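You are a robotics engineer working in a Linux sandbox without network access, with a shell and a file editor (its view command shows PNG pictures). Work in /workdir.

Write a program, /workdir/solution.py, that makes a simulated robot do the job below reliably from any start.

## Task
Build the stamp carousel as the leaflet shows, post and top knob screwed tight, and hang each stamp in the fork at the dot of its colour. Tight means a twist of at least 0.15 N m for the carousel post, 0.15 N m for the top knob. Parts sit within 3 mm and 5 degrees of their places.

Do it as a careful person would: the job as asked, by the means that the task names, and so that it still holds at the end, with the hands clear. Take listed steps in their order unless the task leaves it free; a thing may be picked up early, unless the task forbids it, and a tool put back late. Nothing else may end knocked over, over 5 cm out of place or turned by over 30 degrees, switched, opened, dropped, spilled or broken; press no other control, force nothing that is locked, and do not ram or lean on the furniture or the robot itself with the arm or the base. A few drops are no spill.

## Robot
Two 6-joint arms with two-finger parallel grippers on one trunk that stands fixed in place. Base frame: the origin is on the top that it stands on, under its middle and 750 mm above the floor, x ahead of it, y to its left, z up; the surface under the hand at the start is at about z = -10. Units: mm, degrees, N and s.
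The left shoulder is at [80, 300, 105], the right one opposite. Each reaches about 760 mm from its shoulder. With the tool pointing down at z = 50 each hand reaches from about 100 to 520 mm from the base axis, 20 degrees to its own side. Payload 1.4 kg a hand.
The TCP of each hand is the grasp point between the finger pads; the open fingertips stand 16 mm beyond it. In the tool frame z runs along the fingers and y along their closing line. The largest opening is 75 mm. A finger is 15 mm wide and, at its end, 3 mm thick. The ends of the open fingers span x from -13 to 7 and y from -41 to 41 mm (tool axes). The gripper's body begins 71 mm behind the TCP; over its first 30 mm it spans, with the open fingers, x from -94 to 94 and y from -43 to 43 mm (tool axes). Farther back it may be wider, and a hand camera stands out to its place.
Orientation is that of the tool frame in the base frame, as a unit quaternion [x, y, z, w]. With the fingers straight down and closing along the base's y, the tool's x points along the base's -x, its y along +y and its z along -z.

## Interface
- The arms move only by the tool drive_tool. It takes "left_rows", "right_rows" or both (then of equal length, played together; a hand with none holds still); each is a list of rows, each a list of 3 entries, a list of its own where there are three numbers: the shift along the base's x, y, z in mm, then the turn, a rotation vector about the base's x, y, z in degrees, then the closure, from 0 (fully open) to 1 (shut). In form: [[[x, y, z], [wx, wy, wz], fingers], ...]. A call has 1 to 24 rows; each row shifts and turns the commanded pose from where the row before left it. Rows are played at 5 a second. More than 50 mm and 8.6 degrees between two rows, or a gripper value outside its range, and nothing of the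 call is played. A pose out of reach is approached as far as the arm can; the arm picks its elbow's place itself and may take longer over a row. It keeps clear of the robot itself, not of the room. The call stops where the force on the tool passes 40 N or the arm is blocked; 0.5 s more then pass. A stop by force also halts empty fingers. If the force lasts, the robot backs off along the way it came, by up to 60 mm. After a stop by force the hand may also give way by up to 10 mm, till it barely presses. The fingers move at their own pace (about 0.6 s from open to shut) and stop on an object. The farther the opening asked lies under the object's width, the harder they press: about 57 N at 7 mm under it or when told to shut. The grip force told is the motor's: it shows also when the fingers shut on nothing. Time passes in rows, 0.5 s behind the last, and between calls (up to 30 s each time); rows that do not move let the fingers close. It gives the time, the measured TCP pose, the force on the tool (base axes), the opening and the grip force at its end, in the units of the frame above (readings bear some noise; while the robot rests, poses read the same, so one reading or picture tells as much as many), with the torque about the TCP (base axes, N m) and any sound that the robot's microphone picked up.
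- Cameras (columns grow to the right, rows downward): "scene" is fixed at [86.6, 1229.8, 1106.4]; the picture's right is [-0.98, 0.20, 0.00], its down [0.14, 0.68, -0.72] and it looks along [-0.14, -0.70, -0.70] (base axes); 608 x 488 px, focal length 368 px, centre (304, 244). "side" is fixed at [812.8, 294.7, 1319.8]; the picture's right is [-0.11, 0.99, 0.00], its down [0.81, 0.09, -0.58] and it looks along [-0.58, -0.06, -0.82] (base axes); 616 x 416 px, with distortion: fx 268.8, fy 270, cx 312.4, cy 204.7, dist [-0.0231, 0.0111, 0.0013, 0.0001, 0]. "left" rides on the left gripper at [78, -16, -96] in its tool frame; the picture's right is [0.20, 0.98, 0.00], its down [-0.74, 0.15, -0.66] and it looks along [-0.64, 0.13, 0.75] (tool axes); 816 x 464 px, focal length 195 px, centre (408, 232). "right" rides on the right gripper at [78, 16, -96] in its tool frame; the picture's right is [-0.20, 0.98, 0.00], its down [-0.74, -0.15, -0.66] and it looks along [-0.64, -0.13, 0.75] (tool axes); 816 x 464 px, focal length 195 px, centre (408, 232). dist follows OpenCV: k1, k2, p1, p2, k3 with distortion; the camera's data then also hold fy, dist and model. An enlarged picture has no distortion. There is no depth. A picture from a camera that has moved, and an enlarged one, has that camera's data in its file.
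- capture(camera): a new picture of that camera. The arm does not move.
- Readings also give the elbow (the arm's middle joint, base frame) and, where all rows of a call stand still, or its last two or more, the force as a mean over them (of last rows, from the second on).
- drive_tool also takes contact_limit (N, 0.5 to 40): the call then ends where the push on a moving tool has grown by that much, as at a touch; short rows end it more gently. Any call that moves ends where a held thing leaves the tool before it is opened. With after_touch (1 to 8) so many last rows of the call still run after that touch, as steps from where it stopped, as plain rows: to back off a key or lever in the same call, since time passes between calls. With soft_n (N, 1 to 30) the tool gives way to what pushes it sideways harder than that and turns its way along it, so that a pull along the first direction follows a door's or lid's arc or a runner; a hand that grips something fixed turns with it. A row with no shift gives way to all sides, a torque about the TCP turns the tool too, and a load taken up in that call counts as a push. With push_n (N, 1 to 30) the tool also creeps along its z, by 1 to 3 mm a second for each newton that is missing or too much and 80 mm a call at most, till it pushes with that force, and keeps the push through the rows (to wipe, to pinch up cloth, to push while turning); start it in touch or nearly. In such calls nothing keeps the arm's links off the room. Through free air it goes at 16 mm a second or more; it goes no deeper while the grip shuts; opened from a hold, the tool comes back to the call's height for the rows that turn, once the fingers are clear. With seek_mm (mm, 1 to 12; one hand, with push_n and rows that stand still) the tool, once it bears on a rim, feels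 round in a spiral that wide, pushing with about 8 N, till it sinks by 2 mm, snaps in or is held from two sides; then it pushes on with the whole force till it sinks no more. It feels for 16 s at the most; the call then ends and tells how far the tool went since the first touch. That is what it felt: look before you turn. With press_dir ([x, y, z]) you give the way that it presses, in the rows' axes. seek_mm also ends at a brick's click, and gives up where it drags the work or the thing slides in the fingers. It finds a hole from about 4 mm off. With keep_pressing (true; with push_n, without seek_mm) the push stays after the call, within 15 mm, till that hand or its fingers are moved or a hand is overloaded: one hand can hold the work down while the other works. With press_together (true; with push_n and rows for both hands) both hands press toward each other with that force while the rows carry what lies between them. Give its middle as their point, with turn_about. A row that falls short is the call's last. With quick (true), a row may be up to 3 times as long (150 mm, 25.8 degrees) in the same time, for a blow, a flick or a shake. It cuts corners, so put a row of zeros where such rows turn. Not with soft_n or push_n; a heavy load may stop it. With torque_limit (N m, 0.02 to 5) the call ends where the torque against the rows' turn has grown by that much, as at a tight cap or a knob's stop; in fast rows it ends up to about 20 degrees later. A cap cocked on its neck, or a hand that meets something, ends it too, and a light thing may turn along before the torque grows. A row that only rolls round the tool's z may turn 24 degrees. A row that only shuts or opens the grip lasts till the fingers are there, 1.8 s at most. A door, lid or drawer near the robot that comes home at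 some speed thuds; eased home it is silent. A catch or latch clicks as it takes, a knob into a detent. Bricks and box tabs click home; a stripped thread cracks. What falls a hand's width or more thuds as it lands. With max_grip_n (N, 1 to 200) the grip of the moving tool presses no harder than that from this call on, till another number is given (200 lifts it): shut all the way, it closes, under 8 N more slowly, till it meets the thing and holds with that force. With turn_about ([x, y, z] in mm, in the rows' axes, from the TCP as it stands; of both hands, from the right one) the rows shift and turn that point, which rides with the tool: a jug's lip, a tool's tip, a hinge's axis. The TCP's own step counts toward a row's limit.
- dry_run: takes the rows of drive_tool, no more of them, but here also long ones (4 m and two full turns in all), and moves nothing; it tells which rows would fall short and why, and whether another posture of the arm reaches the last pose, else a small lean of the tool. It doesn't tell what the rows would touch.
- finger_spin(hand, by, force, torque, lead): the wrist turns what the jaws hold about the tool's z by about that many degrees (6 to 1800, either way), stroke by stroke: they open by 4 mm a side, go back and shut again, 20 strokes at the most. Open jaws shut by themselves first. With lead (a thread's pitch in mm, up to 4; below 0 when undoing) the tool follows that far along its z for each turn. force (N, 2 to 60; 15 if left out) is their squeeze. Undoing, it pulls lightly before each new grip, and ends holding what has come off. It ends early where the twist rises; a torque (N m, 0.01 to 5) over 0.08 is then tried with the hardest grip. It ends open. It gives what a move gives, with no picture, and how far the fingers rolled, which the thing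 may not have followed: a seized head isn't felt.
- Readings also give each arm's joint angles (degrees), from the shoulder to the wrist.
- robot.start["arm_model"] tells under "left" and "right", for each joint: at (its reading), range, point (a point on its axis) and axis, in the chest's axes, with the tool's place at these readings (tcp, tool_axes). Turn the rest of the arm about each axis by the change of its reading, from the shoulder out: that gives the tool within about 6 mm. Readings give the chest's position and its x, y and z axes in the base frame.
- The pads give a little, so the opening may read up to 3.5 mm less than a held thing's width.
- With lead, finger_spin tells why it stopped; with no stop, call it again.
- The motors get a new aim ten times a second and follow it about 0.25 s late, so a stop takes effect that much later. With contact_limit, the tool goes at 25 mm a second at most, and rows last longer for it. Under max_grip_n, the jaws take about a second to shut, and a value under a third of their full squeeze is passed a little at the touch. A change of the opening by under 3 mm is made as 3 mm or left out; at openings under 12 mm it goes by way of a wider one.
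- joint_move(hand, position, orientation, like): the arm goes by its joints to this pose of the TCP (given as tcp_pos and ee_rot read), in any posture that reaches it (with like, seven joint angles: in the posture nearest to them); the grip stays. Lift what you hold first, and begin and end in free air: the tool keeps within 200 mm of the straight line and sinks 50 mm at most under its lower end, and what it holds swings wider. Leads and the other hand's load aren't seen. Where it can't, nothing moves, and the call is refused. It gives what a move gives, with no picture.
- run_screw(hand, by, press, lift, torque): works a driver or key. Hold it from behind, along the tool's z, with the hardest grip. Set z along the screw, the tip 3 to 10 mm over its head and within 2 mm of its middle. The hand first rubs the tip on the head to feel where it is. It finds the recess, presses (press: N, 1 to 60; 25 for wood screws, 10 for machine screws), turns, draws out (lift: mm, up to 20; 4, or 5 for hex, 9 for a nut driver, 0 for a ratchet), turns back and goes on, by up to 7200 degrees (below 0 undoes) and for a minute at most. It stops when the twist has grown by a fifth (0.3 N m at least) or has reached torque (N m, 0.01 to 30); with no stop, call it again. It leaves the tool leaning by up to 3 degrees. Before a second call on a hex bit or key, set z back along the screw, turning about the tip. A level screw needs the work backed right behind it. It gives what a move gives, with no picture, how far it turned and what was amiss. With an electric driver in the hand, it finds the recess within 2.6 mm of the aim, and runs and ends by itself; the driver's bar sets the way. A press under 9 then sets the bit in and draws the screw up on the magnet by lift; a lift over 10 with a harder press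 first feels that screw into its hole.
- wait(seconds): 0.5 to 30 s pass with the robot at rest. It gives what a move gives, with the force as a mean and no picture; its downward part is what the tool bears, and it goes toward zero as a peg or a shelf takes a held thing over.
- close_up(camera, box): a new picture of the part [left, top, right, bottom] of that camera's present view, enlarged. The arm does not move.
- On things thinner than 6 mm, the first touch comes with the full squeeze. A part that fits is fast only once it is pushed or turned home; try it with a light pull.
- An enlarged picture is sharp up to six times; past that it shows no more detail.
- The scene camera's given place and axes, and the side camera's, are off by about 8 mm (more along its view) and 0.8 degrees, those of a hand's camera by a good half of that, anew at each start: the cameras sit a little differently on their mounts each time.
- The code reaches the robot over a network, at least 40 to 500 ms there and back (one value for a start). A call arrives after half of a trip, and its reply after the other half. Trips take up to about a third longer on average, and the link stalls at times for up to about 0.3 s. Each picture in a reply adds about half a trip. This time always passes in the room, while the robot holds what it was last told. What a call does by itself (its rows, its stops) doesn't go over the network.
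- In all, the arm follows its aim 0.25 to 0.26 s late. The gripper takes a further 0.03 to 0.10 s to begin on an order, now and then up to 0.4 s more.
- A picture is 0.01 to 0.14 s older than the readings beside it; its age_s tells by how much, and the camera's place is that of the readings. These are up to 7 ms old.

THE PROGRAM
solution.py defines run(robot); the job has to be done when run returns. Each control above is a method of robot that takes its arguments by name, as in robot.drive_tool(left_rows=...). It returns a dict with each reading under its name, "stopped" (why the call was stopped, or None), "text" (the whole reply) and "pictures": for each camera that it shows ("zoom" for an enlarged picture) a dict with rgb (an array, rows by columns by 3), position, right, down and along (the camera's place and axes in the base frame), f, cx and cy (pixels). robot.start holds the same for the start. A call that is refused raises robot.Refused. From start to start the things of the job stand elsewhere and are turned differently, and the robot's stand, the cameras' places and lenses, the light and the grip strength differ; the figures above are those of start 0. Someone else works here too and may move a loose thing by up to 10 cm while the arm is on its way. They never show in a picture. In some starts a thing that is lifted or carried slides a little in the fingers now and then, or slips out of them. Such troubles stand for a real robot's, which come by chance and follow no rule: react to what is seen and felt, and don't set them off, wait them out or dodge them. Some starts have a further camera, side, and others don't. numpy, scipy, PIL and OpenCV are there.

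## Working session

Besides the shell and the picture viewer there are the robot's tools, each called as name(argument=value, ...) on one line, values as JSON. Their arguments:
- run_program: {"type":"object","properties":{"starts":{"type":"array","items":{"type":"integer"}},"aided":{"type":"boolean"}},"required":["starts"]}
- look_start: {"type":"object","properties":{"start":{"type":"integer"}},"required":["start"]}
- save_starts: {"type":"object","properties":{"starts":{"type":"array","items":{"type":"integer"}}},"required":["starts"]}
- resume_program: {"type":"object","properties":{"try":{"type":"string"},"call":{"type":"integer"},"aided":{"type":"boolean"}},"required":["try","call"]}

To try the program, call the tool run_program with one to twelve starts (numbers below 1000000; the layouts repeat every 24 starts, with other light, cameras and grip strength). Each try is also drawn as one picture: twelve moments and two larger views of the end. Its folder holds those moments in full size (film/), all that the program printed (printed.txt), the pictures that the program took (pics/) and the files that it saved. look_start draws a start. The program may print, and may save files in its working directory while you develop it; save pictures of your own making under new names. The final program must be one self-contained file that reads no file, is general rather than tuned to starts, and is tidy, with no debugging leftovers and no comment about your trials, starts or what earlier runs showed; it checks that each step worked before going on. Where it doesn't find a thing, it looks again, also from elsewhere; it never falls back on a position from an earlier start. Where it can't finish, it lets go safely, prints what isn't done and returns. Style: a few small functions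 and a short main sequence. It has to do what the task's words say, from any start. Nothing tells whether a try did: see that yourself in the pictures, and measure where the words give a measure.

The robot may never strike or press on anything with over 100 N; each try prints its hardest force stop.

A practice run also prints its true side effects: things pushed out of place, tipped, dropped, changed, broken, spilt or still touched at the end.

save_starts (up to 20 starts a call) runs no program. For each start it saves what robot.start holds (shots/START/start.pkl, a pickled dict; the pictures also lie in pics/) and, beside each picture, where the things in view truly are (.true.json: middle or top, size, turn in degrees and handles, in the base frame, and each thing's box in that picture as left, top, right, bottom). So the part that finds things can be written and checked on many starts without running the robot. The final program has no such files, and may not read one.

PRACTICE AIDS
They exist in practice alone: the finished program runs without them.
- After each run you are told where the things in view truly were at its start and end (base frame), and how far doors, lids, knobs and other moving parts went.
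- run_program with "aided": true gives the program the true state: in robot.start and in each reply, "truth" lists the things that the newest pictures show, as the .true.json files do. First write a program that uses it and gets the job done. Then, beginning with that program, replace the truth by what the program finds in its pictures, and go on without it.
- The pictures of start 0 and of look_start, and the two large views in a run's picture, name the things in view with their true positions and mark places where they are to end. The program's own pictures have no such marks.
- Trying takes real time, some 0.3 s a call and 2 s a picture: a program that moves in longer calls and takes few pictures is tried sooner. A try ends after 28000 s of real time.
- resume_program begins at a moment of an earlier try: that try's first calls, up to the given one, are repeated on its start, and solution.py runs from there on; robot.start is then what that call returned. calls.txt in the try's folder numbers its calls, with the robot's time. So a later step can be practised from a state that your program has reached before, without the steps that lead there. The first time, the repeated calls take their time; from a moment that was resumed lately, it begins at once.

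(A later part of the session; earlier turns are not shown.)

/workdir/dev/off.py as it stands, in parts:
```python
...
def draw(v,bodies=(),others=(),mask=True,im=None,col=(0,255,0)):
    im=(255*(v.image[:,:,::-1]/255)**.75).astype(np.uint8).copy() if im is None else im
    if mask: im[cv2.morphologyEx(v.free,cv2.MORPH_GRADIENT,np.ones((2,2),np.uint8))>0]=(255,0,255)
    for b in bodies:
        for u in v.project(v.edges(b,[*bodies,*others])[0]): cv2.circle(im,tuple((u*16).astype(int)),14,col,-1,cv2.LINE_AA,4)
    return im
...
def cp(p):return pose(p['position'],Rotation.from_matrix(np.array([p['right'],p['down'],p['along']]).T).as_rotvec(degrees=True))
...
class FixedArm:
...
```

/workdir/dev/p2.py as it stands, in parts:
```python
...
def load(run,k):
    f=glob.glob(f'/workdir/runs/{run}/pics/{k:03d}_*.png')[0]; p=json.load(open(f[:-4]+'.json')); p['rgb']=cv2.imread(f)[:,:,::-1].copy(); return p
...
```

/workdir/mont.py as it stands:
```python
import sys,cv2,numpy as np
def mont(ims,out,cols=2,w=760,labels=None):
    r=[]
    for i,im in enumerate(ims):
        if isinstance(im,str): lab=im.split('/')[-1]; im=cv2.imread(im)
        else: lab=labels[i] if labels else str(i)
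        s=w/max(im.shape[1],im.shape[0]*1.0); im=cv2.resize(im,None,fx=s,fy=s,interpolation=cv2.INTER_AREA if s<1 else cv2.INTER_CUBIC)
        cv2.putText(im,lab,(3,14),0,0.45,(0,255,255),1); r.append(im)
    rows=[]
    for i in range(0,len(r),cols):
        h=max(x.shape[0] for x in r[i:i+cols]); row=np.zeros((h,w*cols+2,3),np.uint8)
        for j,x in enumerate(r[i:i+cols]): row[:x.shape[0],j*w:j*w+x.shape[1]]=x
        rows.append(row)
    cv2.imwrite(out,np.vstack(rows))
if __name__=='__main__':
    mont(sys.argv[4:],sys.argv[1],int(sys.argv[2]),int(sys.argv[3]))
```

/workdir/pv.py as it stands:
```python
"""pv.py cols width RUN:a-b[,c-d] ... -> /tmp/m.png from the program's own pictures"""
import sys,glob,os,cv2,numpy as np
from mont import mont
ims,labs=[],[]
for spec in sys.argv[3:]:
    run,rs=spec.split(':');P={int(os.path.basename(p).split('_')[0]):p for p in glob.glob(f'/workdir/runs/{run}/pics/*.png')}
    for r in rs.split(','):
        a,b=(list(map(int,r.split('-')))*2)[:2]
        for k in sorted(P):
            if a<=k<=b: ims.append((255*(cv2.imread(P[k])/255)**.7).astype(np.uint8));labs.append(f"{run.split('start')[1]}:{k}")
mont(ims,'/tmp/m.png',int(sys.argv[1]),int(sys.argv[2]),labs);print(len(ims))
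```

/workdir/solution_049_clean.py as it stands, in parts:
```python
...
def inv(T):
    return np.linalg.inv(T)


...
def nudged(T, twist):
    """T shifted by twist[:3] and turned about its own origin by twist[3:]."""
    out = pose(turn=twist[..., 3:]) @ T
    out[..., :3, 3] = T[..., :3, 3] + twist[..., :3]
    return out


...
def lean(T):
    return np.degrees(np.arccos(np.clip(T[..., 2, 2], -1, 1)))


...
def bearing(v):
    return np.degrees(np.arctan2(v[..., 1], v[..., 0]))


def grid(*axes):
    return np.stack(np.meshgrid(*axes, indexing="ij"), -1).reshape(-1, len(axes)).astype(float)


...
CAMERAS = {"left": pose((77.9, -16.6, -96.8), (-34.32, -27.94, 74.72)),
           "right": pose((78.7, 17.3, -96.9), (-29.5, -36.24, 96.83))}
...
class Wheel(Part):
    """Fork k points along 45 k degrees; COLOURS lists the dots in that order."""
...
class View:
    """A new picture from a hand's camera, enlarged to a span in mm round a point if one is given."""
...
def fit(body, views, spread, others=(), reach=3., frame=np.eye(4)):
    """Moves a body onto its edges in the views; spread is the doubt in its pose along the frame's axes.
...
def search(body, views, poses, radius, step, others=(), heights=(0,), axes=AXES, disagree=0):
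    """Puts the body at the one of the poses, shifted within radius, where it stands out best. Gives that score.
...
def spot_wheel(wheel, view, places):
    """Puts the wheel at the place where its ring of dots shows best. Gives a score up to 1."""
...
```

View /tmp/m.png

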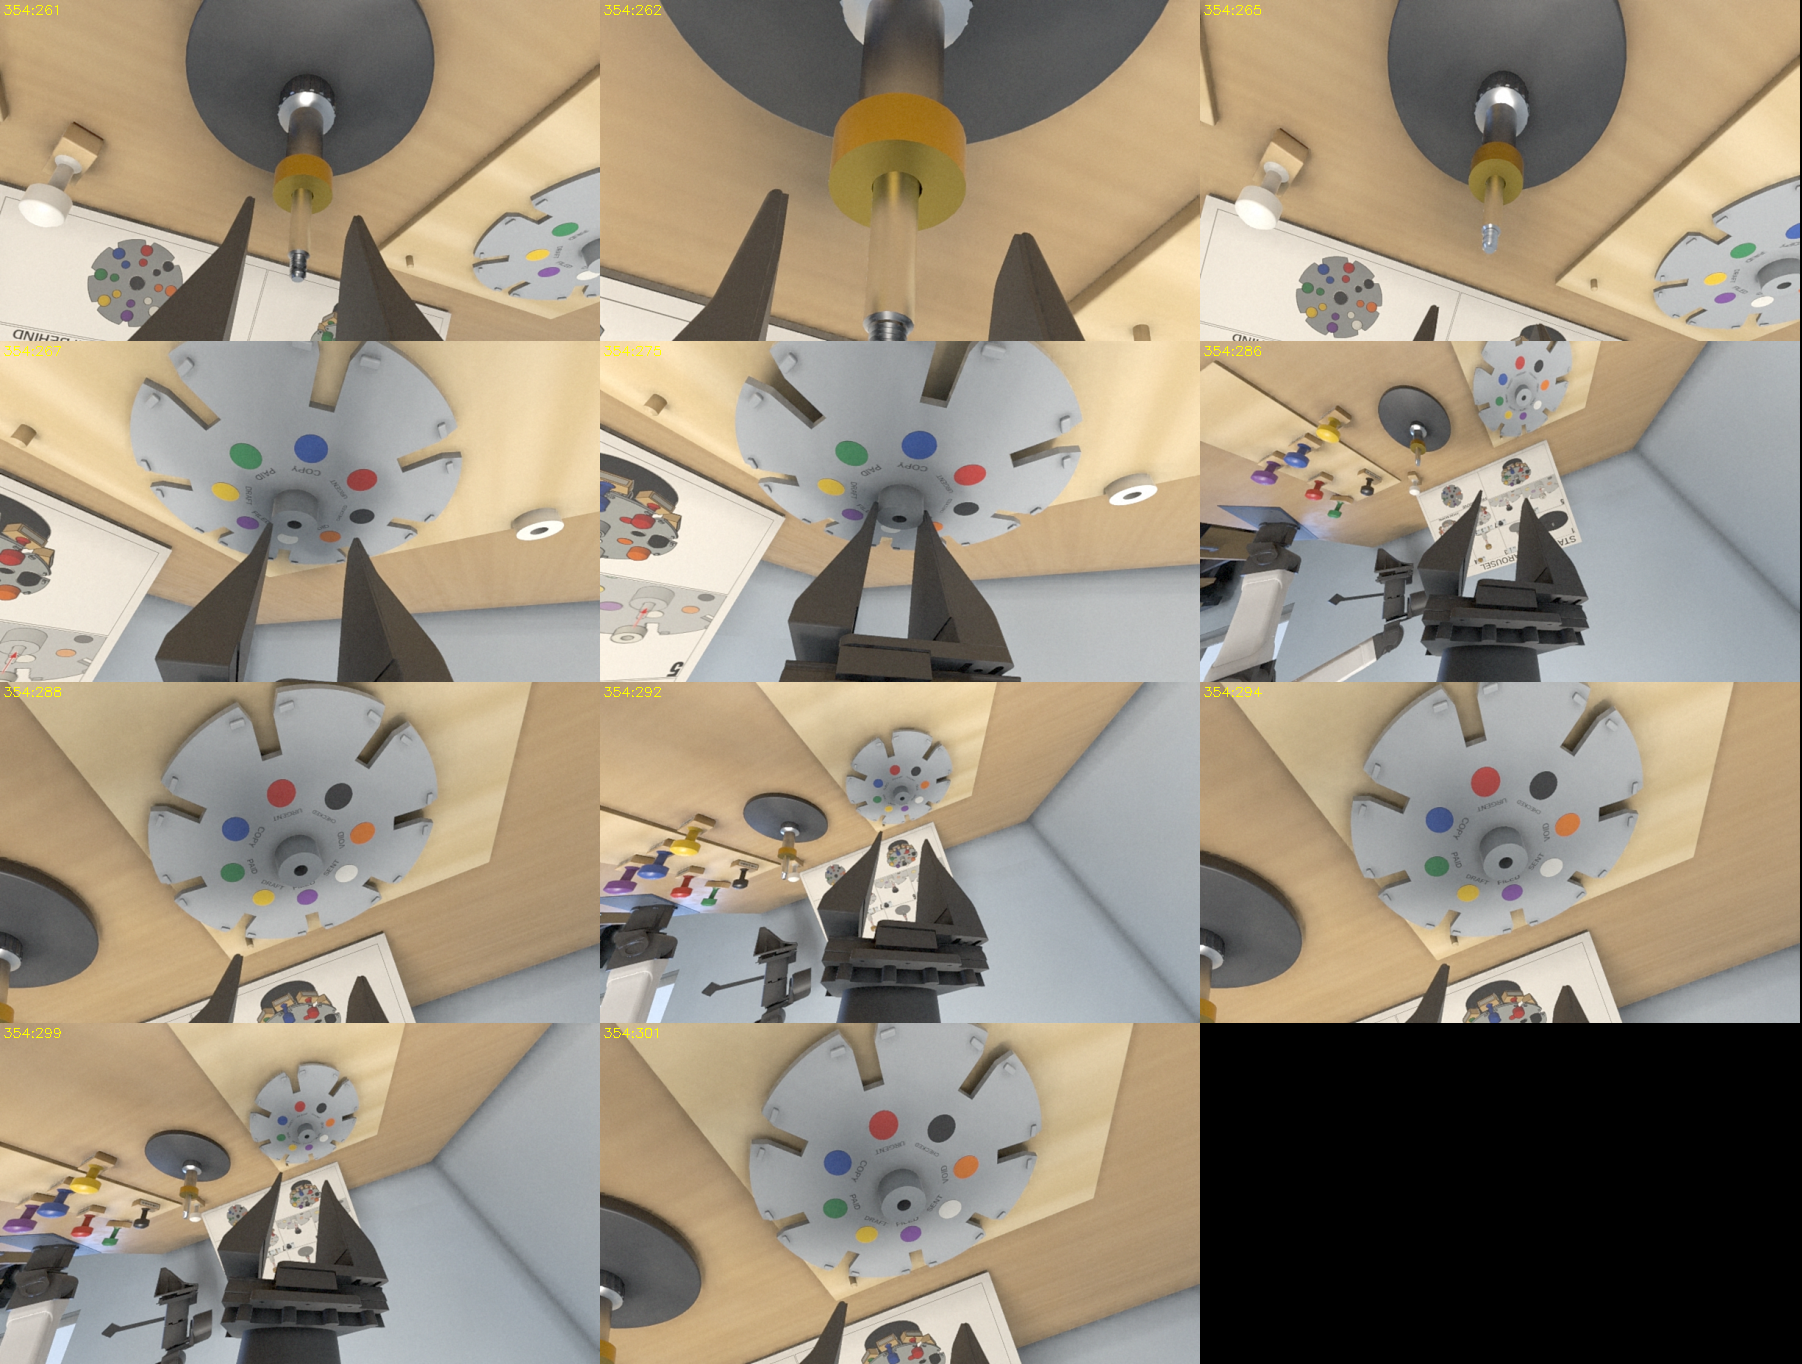

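```bash
cd /workdir && python3 pv.py 3 600 049_start364:331-367; grep -n "" runs/049_start364/calls.txt | sed -n '300,322p' | cut -c1-200; cat dev/aid.py dev/full.py dev/res.py
```

```text
8
300:300 774.7 s drive_tool
301:301 775.9 s wait
302:302 776.8 s joint_move
303:303 780.3 s drive_tool
304:304 780.4 s capture
305:305 783.5 s drive_tool
306:306 784.7 s wait
307:307 785.6 s joint_move
308:308 788.2 s drive_tool
309:309 788.4 s close_up
310:310 789.8 s wait
311:311 790.7 s joint_move
312:312 792.4 s drive_tool
313:313 792.5 s capture
314:314 794.4 s drive_tool
315:315 794.6 s close_up
316:316 796.1 s wait
317:317 797.0 s joint_move
318:318 798.6 s drive_tool
319:319 798.8 s capture
320:320 800.7 s drive_tool
321:321 800.9 s close_up
322:322 802.4 s wait

NAMES = {'foot': 'carousel foot', 'post': 'carousel post', 'collar': 'brass collar', 'wheel': 'stamp wheel', 'spacer': 'nylon spacer', 'knob': 'top knob'}
def true_of(name):
    return _R.truth.get(NAMES.get(name)) or next((t for n, t in _R.truth.items() if n.endswith('stamp') and name.endswith('stamp') and n.split()[0] == name.split()[0]), None)
def tr(*names):
    return ' '.join(f"{n}:{t['centre']} y{t['yaw']} t{t['tilt']}" for n in names if (t := true_of(n)))
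def true_pose(n):
    t = true_of(n); return _S['G'] @ turned(EZ, t['yaw'] - 90 * (n == 'wheel'), (*t['centre'][:2], t['foot_top_z'][0]))
_S = dict(G=None, k=0, quiet=0, tried=[], votes=[])
def gauge(cell):
    f, w = true_of('foot'), true_of('wheel')
    if f and w and _S['G'] is None:
        a = wrap(bearing(cell.wheel.T[:3, 3] - cell.foot.T[:3, 3]) - bearing(np.subtract(w['centre'], f['centre'])))
        _S['G'] = turned(EZ, a, cell.foot.T[:3, 3]) @ pose(-np.array([*f['centre'][:2], f['foot_top_z'][0]]))
def around(name):
    def deco(g):
        f = globals()[name]; globals()[name] = lambda *a, **k: g(f, *a, **k)
    return deco
def _by(n=2): return [x.name for x in _tb.extract_stack() if x.name[0] not in '_<'][-n:]
def _err(b, T=None):
    b = getattr(b, 'first', b); T = b.T if T is None else T
    t = _S['G'] is not None and hasattr(b, 'name') and true_of(b.name)
    return f"err {(apply(T, b.height / 2 * EZ) - apply(_S['G'], t['centre'])).round()} y{wrap(bearing(T[:3, 0]) - bearing(true_pose(b.name)[:3, 0])) * (type(b) != Part):.0f} t{t['tilt']}" if t else ''
def _note(what, share, before, body, views, others=()):
    before = body.T if before is None else before
    _S['k'] += 1; k = _S['k']; ps = list(getattr(body, 'places', [body])); n = getattr(ps[0], 'name', 'box'); _os.makedirs('fits', exist_ok=True)
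    log(f'#{k}', what, n, f'{share:.2f}', 'at', body.T[:3, 3].round(1), f'lean {lean(body.T):.1f}', 'moved', twist_between(before, body.T).round(1), _err(body))
    for i, v in enumerate(views[-2:]): cv2.imwrite(f'fits/{k:03d}{"ab"[i]}_{n.split()[0]}_{share:.2f}.jpg', draw(v, [body], others))
    with open('fits.pkl', 'ab') as f: _pk.dump((k, [(getattr(b, 'name', 'box'), b.T) for b in ps], [(v.n, v.T, v.tool, v.gap) for v in views], share, [(b.name, b.T) for b in others if hasattr(b, 'name')], what, before, [v.arm.balance for v in views]), f)
@around('fit')
def _f(f, body, views, spread, others=(), *a, **k):
    before = body.T; r = f(body, views, spread, others, *a, **k)
    if not _S['quiet']: _note(_by(1)[0], r[0], before, body, views, others)
    return r
@around('track')
def _f(f, body, view, stages, spread, others=(), *a, **k):
    before = body.T; _S['quiet'] += 1
    try: r = f(body, view, stages, spread, others, *a, **k)
    finally: _S['quiet'] -= 1
    if not _S['quiet']: _note(_by(1)[0], r, before, body, [view], others)
    return r
@around('try_pose')
def _f(f, part, views, guess, others):
    _S['quiet'] += 1
    try: r = f(part, views, guess, others)
    finally: _S['quiet'] -= 1
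    _S['tried'].append((_R.n, r, views)); return r
@around('label_vote')
def _f(f, *a):
    r = f(*a); _S['votes'].append(round(float(r), 2)); return r
@around('examine')
def _f(f, cell, part, place):
    _S['tried'], _S['votes'] = [], []; r = f(cell, part, place); T = r[1] if r[0] > .95 else None; t = _S['G'] is not None and true_of(part.name)
    log('examine', part.name, place.round(), 'off', t and norm((place - apply(_S['G'], t['centre']))[:2]).round(), 'FOUND ' + _err(part, T) + f' lean {lean(T):.0f}' if T is not None else 'no', 'votes', _S['votes'])
    for n in sorted({x[0] for x in _S['tried']}):
        L = sorted([x for x in _S['tried'] if x[0] == n], key=lambda x: -x[1][0]); ghost = copy.copy(part)
        log('  tried', ' '.join(f'{x[1][0]:.2f}/{lean(x[1][1]):.0f}' for x in L[:7]))
        for v, ghost.T in zip(L[0][2], L[0][1][2]): _note('examine', L[0][1][0], ghost.T, ghost, [v])
    return r
@around('look_round')
def _f(f, cell, arm):
    r = f(cell, arm); gauge(cell); _S['cell'] = cell; log('calib', arm.name, arm.calibration.round(2).tolist()); return r
def _state(cell, what):
    robots = [a.robot for a in cell.arms]
    for a in cell.arms: a.robot = None
    def plain(o):
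        if isinstance(o, (Body, Arm, Cell)): return ('obj', type(o).__name__, id(o), {k: plain(v) for k, v in vars(o).items()})
        if isinstance(o, list): return [plain(x) for x in o]
        if isinstance(o, dict): return {k: plain(v) for k, v in o.items()}
        return o
    with open('states.pkl', 'ab') as f: _pk.dump((_R.n, what, plain(cell), _S['G']), f)
    for a, r in zip(cell.arms, robots): a.robot = r
def revive(s, robot, made=None):
    made = {} if made is None else made
    if isinstance(s, tuple) and len(s) == 4 and isinstance(s[0], str) and s[0] == 'obj':
        if s[2] not in made:
            o = made[s[2]] = object.__new__(globals()[s[1]]); vars(o).update(revive(s[3], robot, made))
            if s[1] == 'Arm': o.robot = robot
        return made[s[2]]
    if isinstance(s, list): return [revive(x, robot, made) for x in s]
    if isinstance(s, dict): return {k: revive(v, robot, made) for k, v in s.items()}
    return s
@around('find_parts')
def _f(f, cell, views):
    _state(cell, ('find_parts', [(v.n, v.T, v.tool, v.gap, v.arm.balance) for v in views])); log('find_parts', len(views), [n for n, p in cell.parts.items() if p.T is None]); return f(cell, views)
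@around('cheapest')
def _f(f, cell, *o):
    r = f(cell, *o); log('grasp', _by(1)[0], r[1].name, r[2], r[3], f'cost {min(c.min() for c, _ in o):.0f}'); return r
@around('check_seat')
def _f(f, cell, arm, part):
    r = f(cell, arm, part); log('seat', part.name, part.mounted, r, f"score {_S['last']:.2f}"); return r
@around('search')
def _f(f, *a, **k):
    r = _S['last'] = f(*a, **k); return r
for _n in ('install', 'recover'):
    @around(_n)
    def _f(f, cell, part, _n=_n):
        _state(cell, (_n, part.name)); log('BEGIN', _n, part.name); r = f(cell, part); log('DONE', _n, tr(part.name)); return r
_vi = View.__init__
def _vinit(s, *a, **k): _vi(s, *a, **k); s.n = _R.n
View.__init__ = _vinit
_ro = Arm.rock
def _rock(s, goal): _ro(s, goal); log('rock', _by(1)[0], s.tool[:3, 3].round(1), twist_between(goal, s.tool).round(1), np.round(_R.last[s.name + '_wrist_force']), s.gap)
Arm.rock = _rock
def _trouble(s, *a): Exception.__init__(s, *a); log('TROUBLE', *a, _by(7))
Trouble.__init__ = _trouble
_dr = Arm.drive
def _drive(s, aims, *a, **k):
    m0, a0 = s.motors, s.aim; r = _dr(s, aims, *a, **k)
    with open('drives.pkl', 'ab') as f: _pk.dump(dict(n=_R.n, arm=s.name, m0=m0, a0=a0, m=s.motors, a=s.aim, k=len(aims), load=s.load and s.load.name, by=_by(4), tool=s.tool, gap=s.gap, F=_R.last[s.name + '_wrist_force'], T=_R.last[s.name + '_wrist_torque']), f)
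    return r
Arm.drive = _drive
run = harness(run)
"""res.py RUN:step:part ... -> builds solution.py that resumes at those states; prints the calls"""
import sys,pickle,base64,zlib,os
sys.path.insert(0,'/workdir/dev')
from off import states,records
S={}
for a in sys.argv[1:]:
    run,step,part,*stop=a.split(':');s=[s for s in states(run) if s[1][0]==step.rstrip("+") and s[1][1].startswith(part)][step.count("+")]
    clock=[r['clock'] for n,_,_,r in records(run) if n<=s[0] and 'clock' in r][-1];S[clock]=(s,stop);print(run,s[0],clock)
open('/tmp/res_main.py','w').write(f'''
import base64 as _b, zlib as _z
@harness
def run(robot):
    S = _pk.loads(_z.decompress(_b.b64decode({base64.b64encode(zlib.compress(pickle.dumps(S)))!r})))
    s, stop = S[min(S, key=lambda c: abs(c - robot.start['clock']))]
    cell = revive(s[2], robot); _S['G'] = s[3]
    robot.start['pictures'] = dict(robot.start.get('pictures') or {{}}, **{{a.name: robot.capture(camera=a.name)['pictures'][a.name] for a in cell.arms}})
    if stop:
        u = undone; globals()['undone'] = lambda cell: u(cell) if not u(cell) or not u(cell)[0].name.startswith(stop[0]) else 1 / 0
    try: build(robot, cell)
    except ZeroDivisionError: return
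    stand_clear(robot, cell); print('left', [p.name for p in undone(cell)])
''')
os.system('cd /workdir; ./mk.sh src/*.py dev/rec.py dev/aid.py '+os.environ.get('X','')+' /tmp/res_main.py')
```

View /tmp/m.png

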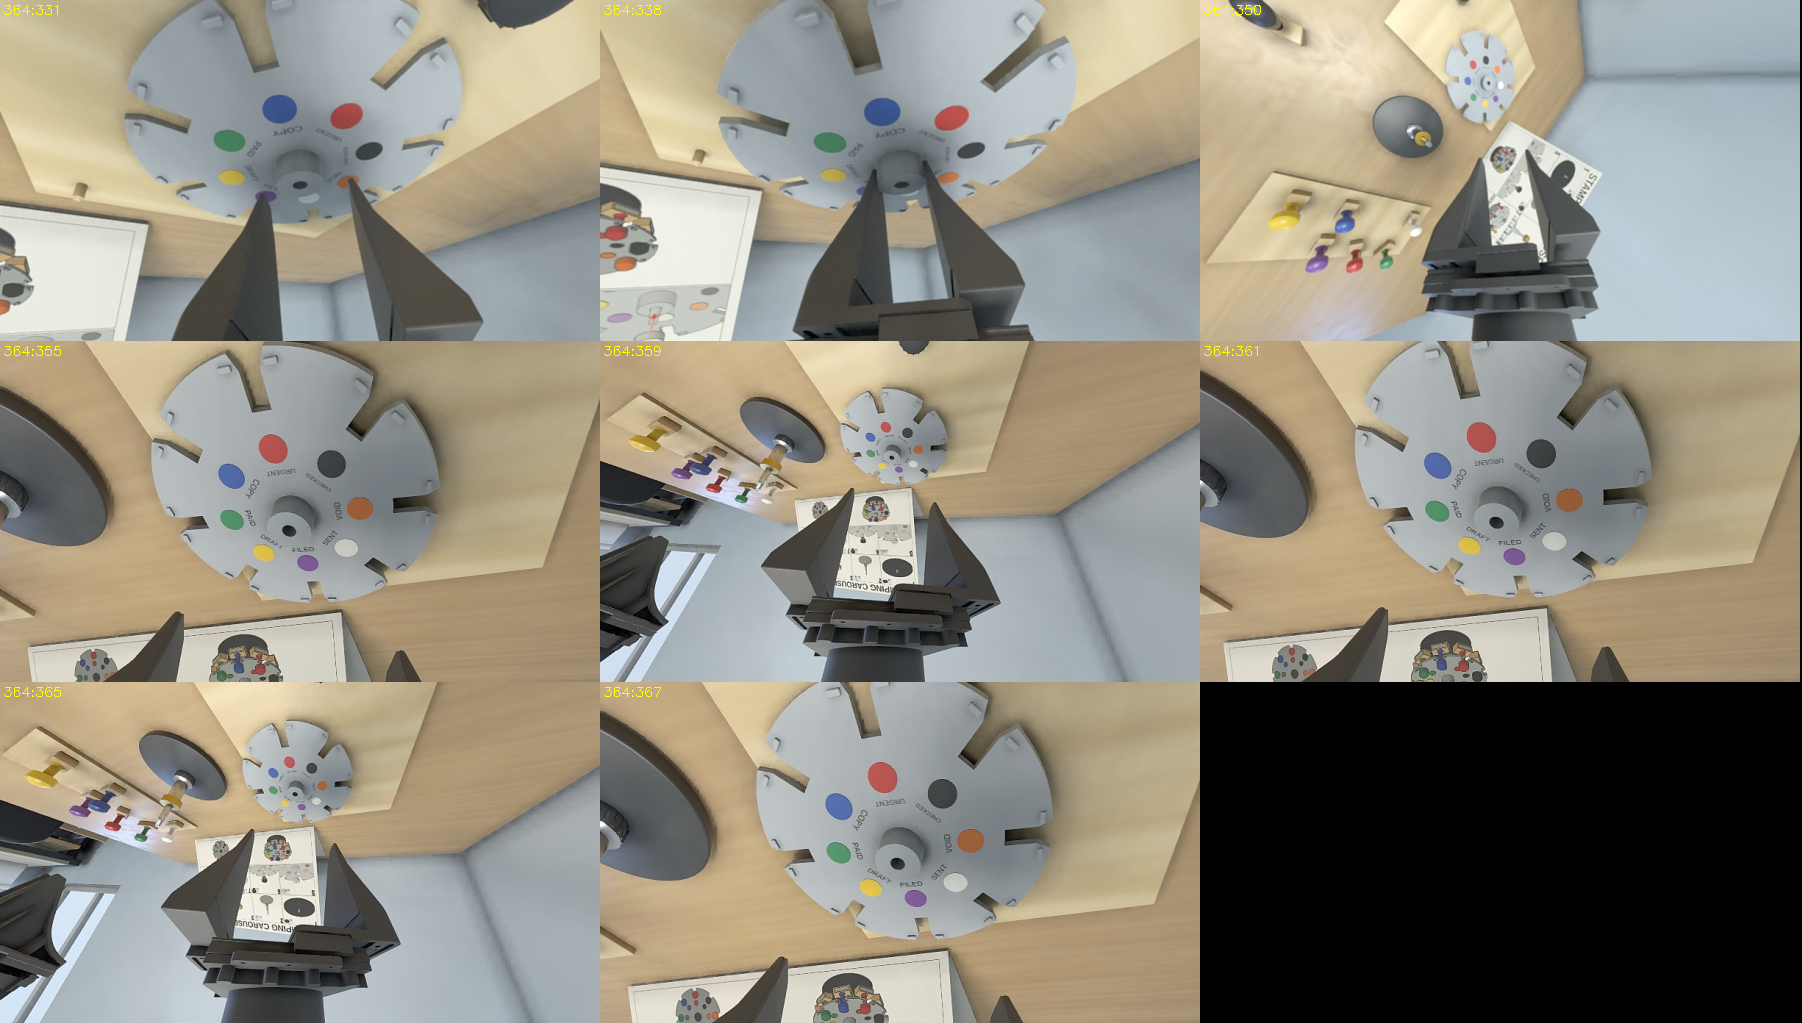

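```bash
cd /workdir && sed -n 1,18p dev/off.py; sed -n 74,77p dev/off.py; cat runs/049_start364/pics/355_zoom.json; cat dev/rec.py; sed -n 40,121p src/10_geom.py
```

```text
import sys,glob,pickle,os,json,time
sys.path.insert(0,'/workdir');sys.path.insert(0,'/workdir/dev')
for f in sorted(glob.glob('/workdir/src/*.py')): exec(compile(open(f).read(),f,'exec'))
from mont import mont
def wrap(angle): return (angle + 180) % 360 - 180
np.set_printoptions(precision=2,suppress=True,linewidth=220)
def oldlog(n): return pickle.load(open(sorted(glob.glob(f'/workdir/runs/{n}*'))[-1]+'/log.pkl','rb'))
class Fake:
    def __init__(s,l):
        n=l['cam'];s.l=l;s.start={n+'_tcp_pos':l['p'],n+'_ee_rot':Rotation.from_matrix(l['R']).as_quat(),n+'_finger_gap':l['gap']}
    def capture(s,camera): return {'pictures':{camera:s.l}}
def oldview(l): return View(Arm(Fake(l),l['cam'],{}))
def draw(v,bodies=(),others=(),mask=True,im=None,col=(0,255,0)):
    im=(255*(v.image[:,:,::-1]/255)**.75).astype(np.uint8).copy() if im is None else im
    if mask: im[cv2.morphologyEx(v.free,cv2.MORPH_GRADIENT,np.ones((2,2),np.uint8))>0]=(255,0,255)
    for b in bodies:
        for u in v.project(v.edges(b,[*bodies,*others])[0]): cv2.circle(im,tuple((u*16).astype(int)),14,col,-1,cv2.LINE_AA,4)
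    return im
def view_of(run,n,T,tool,gap):
    if run not in _RC:_RC[run]={x[0]:x[3] for x in records(run)}
    return View(FixedArm(list(withrgb(_RC[run][n])['pictures'].values())[0],T,tool,gap))
def fits_of(runs,name,minshare=0):
{"position": [229.2, 116.1, 218.4], "right": [0.3, 0.9501, -0.0851], "down": [0.4503, -0.0623, 0.8907], "along": [0.841, -0.3054, -0.4466], "f": 526.3, "cx": 417.4, "cy": 455.5, "age_s": 0.026}

# ================================================================ practice harness
import pickle as _pk, time as _time, traceback as _tb, os as _os
np.set_printoptions(precision=2, suppress=True, linewidth=250)
cv2.setNumThreads(1)
def wrap(angle): return (angle + 180) % 360 - 180
def log(*a):
    with open('log.txt', 'a') as f: print(f'[{_R.n} {_R.clock:.0f}s cpu{_time.process_time():.0f}]', *a, file=f)
class Rec:
    def __init__(s, robot):
        s.robot, s.start, s.Refused, s.n, s.clock, s.truth = robot, robot.start, robot.Refused, 0, robot.start['clock'], {}
        s.keep('start', {}, s.start)
    def keep(s, name, kw, r):
        s.clock = r.get('clock', s.clock); s.last = r
        for t in r.get('truth') or []:
            if 'centre' in t and t['centre'][2] > -50: s.truth[t['name']] = t
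        slim = dict(r); slim['pictures'] = {k: {a: b for a, b in p.items() if a != 'rgb'} for k, p in (r.get('pictures') or {}).items()}
        with open('rec.pkl', 'ab') as f: _pk.dump((s.n, name, kw, slim), f)
        extra = [l for l in r['text'].split('\n') if l and not l.startswith(('left_', 'right_', 'chest', 'head pan', 'clock', 'left joints allow', 'right joints allow'))]
        if extra and name not in ('capture', 'close_up', 'start'): log('TEXT', name, ' | '.join(extra)[:400])
    def __getattr__(s, name):
        def call(**kw):
            s.n += 1
            r = getattr(s.robot, name)(**kw); s.keep(name, kw, r); return r
        return call
def harness(main):
    def run(robot):
        global _R
        _R = Rec(robot)
        try: main(_R)
        except Exception: log(_tb.format_exc()); print(_tb.format_exc()[-300:])
        log('END')
    return run
def draw(v, bodies=(), others=()):
    im = (255 * (v.image[:, :, ::-1] / 255) ** .75).astype(np.uint8).copy()
    im[cv2.morphologyEx(v.free, cv2.MORPH_GRADIENT, np.ones((2, 2), np.uint8)) > 0] = (255, 0, 255)
    for b in bodies:
        for u in v.project(v.edges(b, [*bodies, *others])[0]): cv2.circle(im, tuple((u * 16).astype(int)), 14, (0, 255, 0), -1, cv2.LINE_AA, 4)
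    return im

def pose(position=(0, 0, 0), turn=(0, 0, 0)):
    """Poses from positions and rotation vectors."""
    position, turn = np.broadcast_arrays(position, turn)
    matrices = Rotation.from_rotvec(np.radians(turn).reshape(-1, 3)).as_matrix()
    T = np.zeros(turn.shape[:-1] + (4, 4))
    T[..., :3, :3], T[..., :3, 3], T[..., 3, 3] = matrices.reshape(turn.shape + (3,)), position, 1
    return T


def turned(axis, angle, position=(0, 0, 0)):
    return pose(position, np.multiply.outer(angle, axis))


def lifted(T, height):
    return pose(np.multiply.outer(height, EZ)) @ T


def inv(T):
    return np.linalg.inv(T)


def apply(T, points):
    return np.asarray(points) @ T[:3, :3].T + T[:3, 3]


def nudged(T, twist):
    """T shifted by twist[:3] and turned about its own origin by twist[3:]."""
    out = pose(turn=twist[..., 3:]) @ T
    out[..., :3, 3] = T[..., :3, 3] + twist[..., :3]
    return out


def twist_between(A, B):
    turn = Rotation.from_matrix((B @ inv(A))[..., :3, :3]).as_rotvec(degrees=True)
    return np.concatenate([B[..., :3, 3] - A[..., :3, 3], turn], -1)


def aligned(T, axis=EZ):
    """T with its z turned onto an axis the short way."""
    cross = np.cross(T[:3, 2], axis)
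    angle = np.degrees(np.arctan2(norm(cross), T[:3, 2] @ axis))
    return nudged(T, np.r_[0, 0, 0, angle * unit(cross + 1e-9 * T[:3, 0])])


def lean(T):
    return np.degrees(np.arccos(np.clip(T[..., 2, 2], -1, 1)))


def heading(angle):
    a = np.radians(angle)
    return np.stack([np.cos(a), np.sin(a), 0 * a], -1)


def bearing(v):
    return np.degrees(np.arctan2(v[..., 1], v[..., 0]))


def grid(*axes):
    return np.stack(np.meshgrid(*axes, indexing="ij"), -1).reshape(-1, len(axes)).astype(float)


def segments(corners, step):
    """Points along a polyline, with its direction at each."""
    corners = np.asarray(corners, float)
    points, along = [], []
    for a, b in zip(corners, corners[1:]):
        n = max(1, int(norm(b - a) / step))
        points.append(a + np.outer((np.arange(n) + .5) / n, b - a))
        along.append(np.tile(unit(b - a), (n, 1)))
    return np.vstack(points), np.vstack(along)


def circle(centre, radius, step):
    angles = np.linspace(0, 360, max(12, int(6.3 * radius / step)), endpoint=False)
    return centre + radius * heading(angles), heading(angles + 90)


def joined(edges):
    return tuple(np.vstack(column) for column in zip(*edges))
```

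```bash
cd /workdir; sed -n 66,74p dev/off.py; cat > dev/q2.py <<'E'
"""true wheel poses in the pictures of the two runs in which it slipped"""
from off import *
def clean_view(run,f,cam):
    p=json.load(open(f'/workdir/runs/{run}/pics/{f}.json'));p['rgb']=cv2.imread(f'/workdir/runs/{run}/pics/{f}.png')[:,:,::-1].copy()
    T=cp(p);return View(FixedArm(p,T,T@inv(CAMERAS[cam]),45))
def moved(v,W):
    v=copy.copy(v);v.T,v.tool=W@v.T,W@v.tool;v.eye=v.T[:3,3];return v
def truth_in(v,at):
    w=Wheel();s=spot_wheel(w,v,np.r_[at,0]+grid(*2*[np.arange(-80,81,3)],(0,15,30)))
    tips=nudged(w.T,grid([0],[0],[0],(-8,0,8),(-8,0,8),(-4,0,4)))
    search(w,[v],tips,15,3,heights=np.arange(-20,21,5));fit(w,[v],(30,30,30,9,9,9),reach=4);return fit(w,[v],(30,30,30,9,9,9),reach=2)[0],w
if __name__=='__main__':
    D=[];ims=[]
    for run,at,fs in(('049_start354',(559,271),('286_left','288_zoom','292_left','294_zoom','336_zoom')),('049_start364',(390,35),('350_right','355_zoom','359_left','361_zoom'))):
        for f in fs:
            v=clean_view(run,f,'right' if 'right' in f else 'left');sh,w=truth_in(v,at);print(run,f,round(sh,2),w.T[:3,3],lean(w.T),bearing(w.T[:3,2]));D.append((f,v,w.T));ims.append(draw(v,[w]))
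            v.arm=None
    pickle.dump([(f,vars(v),T) for f,v,T in D],open('/tmp/wheels.pkl','wb'));mont(ims,'/tmp/m.png',3,600)
E
cd dev; time python3 q2.py
```

```text
        while 1:
            try:R.append(pickle.load(g))
            except EOFError:return R
class FixedArm:
    def __init__(s,pic,T,tool,gap):s.robot=s;s.name='x';s.balance=1;s.pic=pic;s.motors=s.play=None;s.gap=gap;s.camera=inv(tool)@T;s.t=tool
    def capture(s,camera):return {'pictures':{'x':s.pic}}
    def tool_at(s,*a):return s.t
_RC={}
def view_of(run,n,T,tool,gap):
049_start354 286_left 0.92 [572.14 256.89  21.24] 3.7760585784626644 -163.5992500063281
049_start354 288_zoom 0.93 [569.05 265.76  22.99] 4.384807884369567 -159.51365567150398
049_start354 292_left 0.89 [568.81 263.87  22.74] 4.322701617742732 -158.80353327971847
049_start354 294_zoom 0.94 [569.41 263.14  23.17] 4.368019558262903 -159.62557085125275
049_start354 336_zoom 0.14 [468.06 173.5   27.25] 11.025422474086222 -140.07881715286237
049_start364 350_right 0.84 [387.18  39.69  20.07] 4.144895127569245 -129.1577573212473
049_start364 355_zoom 0.94 [389.32  38.34  11.56] 3.9106293134998023 -119.01654519245763
049_start364 359_left 0.92 [390.28  39.61  11.56] 3.8872927278328953 -121.10565481470411
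049_start364 361_zoom 0.93 [388.36  37.84  11.57] 3.9628123365930685 -118.70551150510445
real	0m5.055s
user	0m5.394s
sys	0m0.297s
```

```bash
cd /workdir && python3 pv.py 3 600 049_start354:329-349
```

```text
9
```

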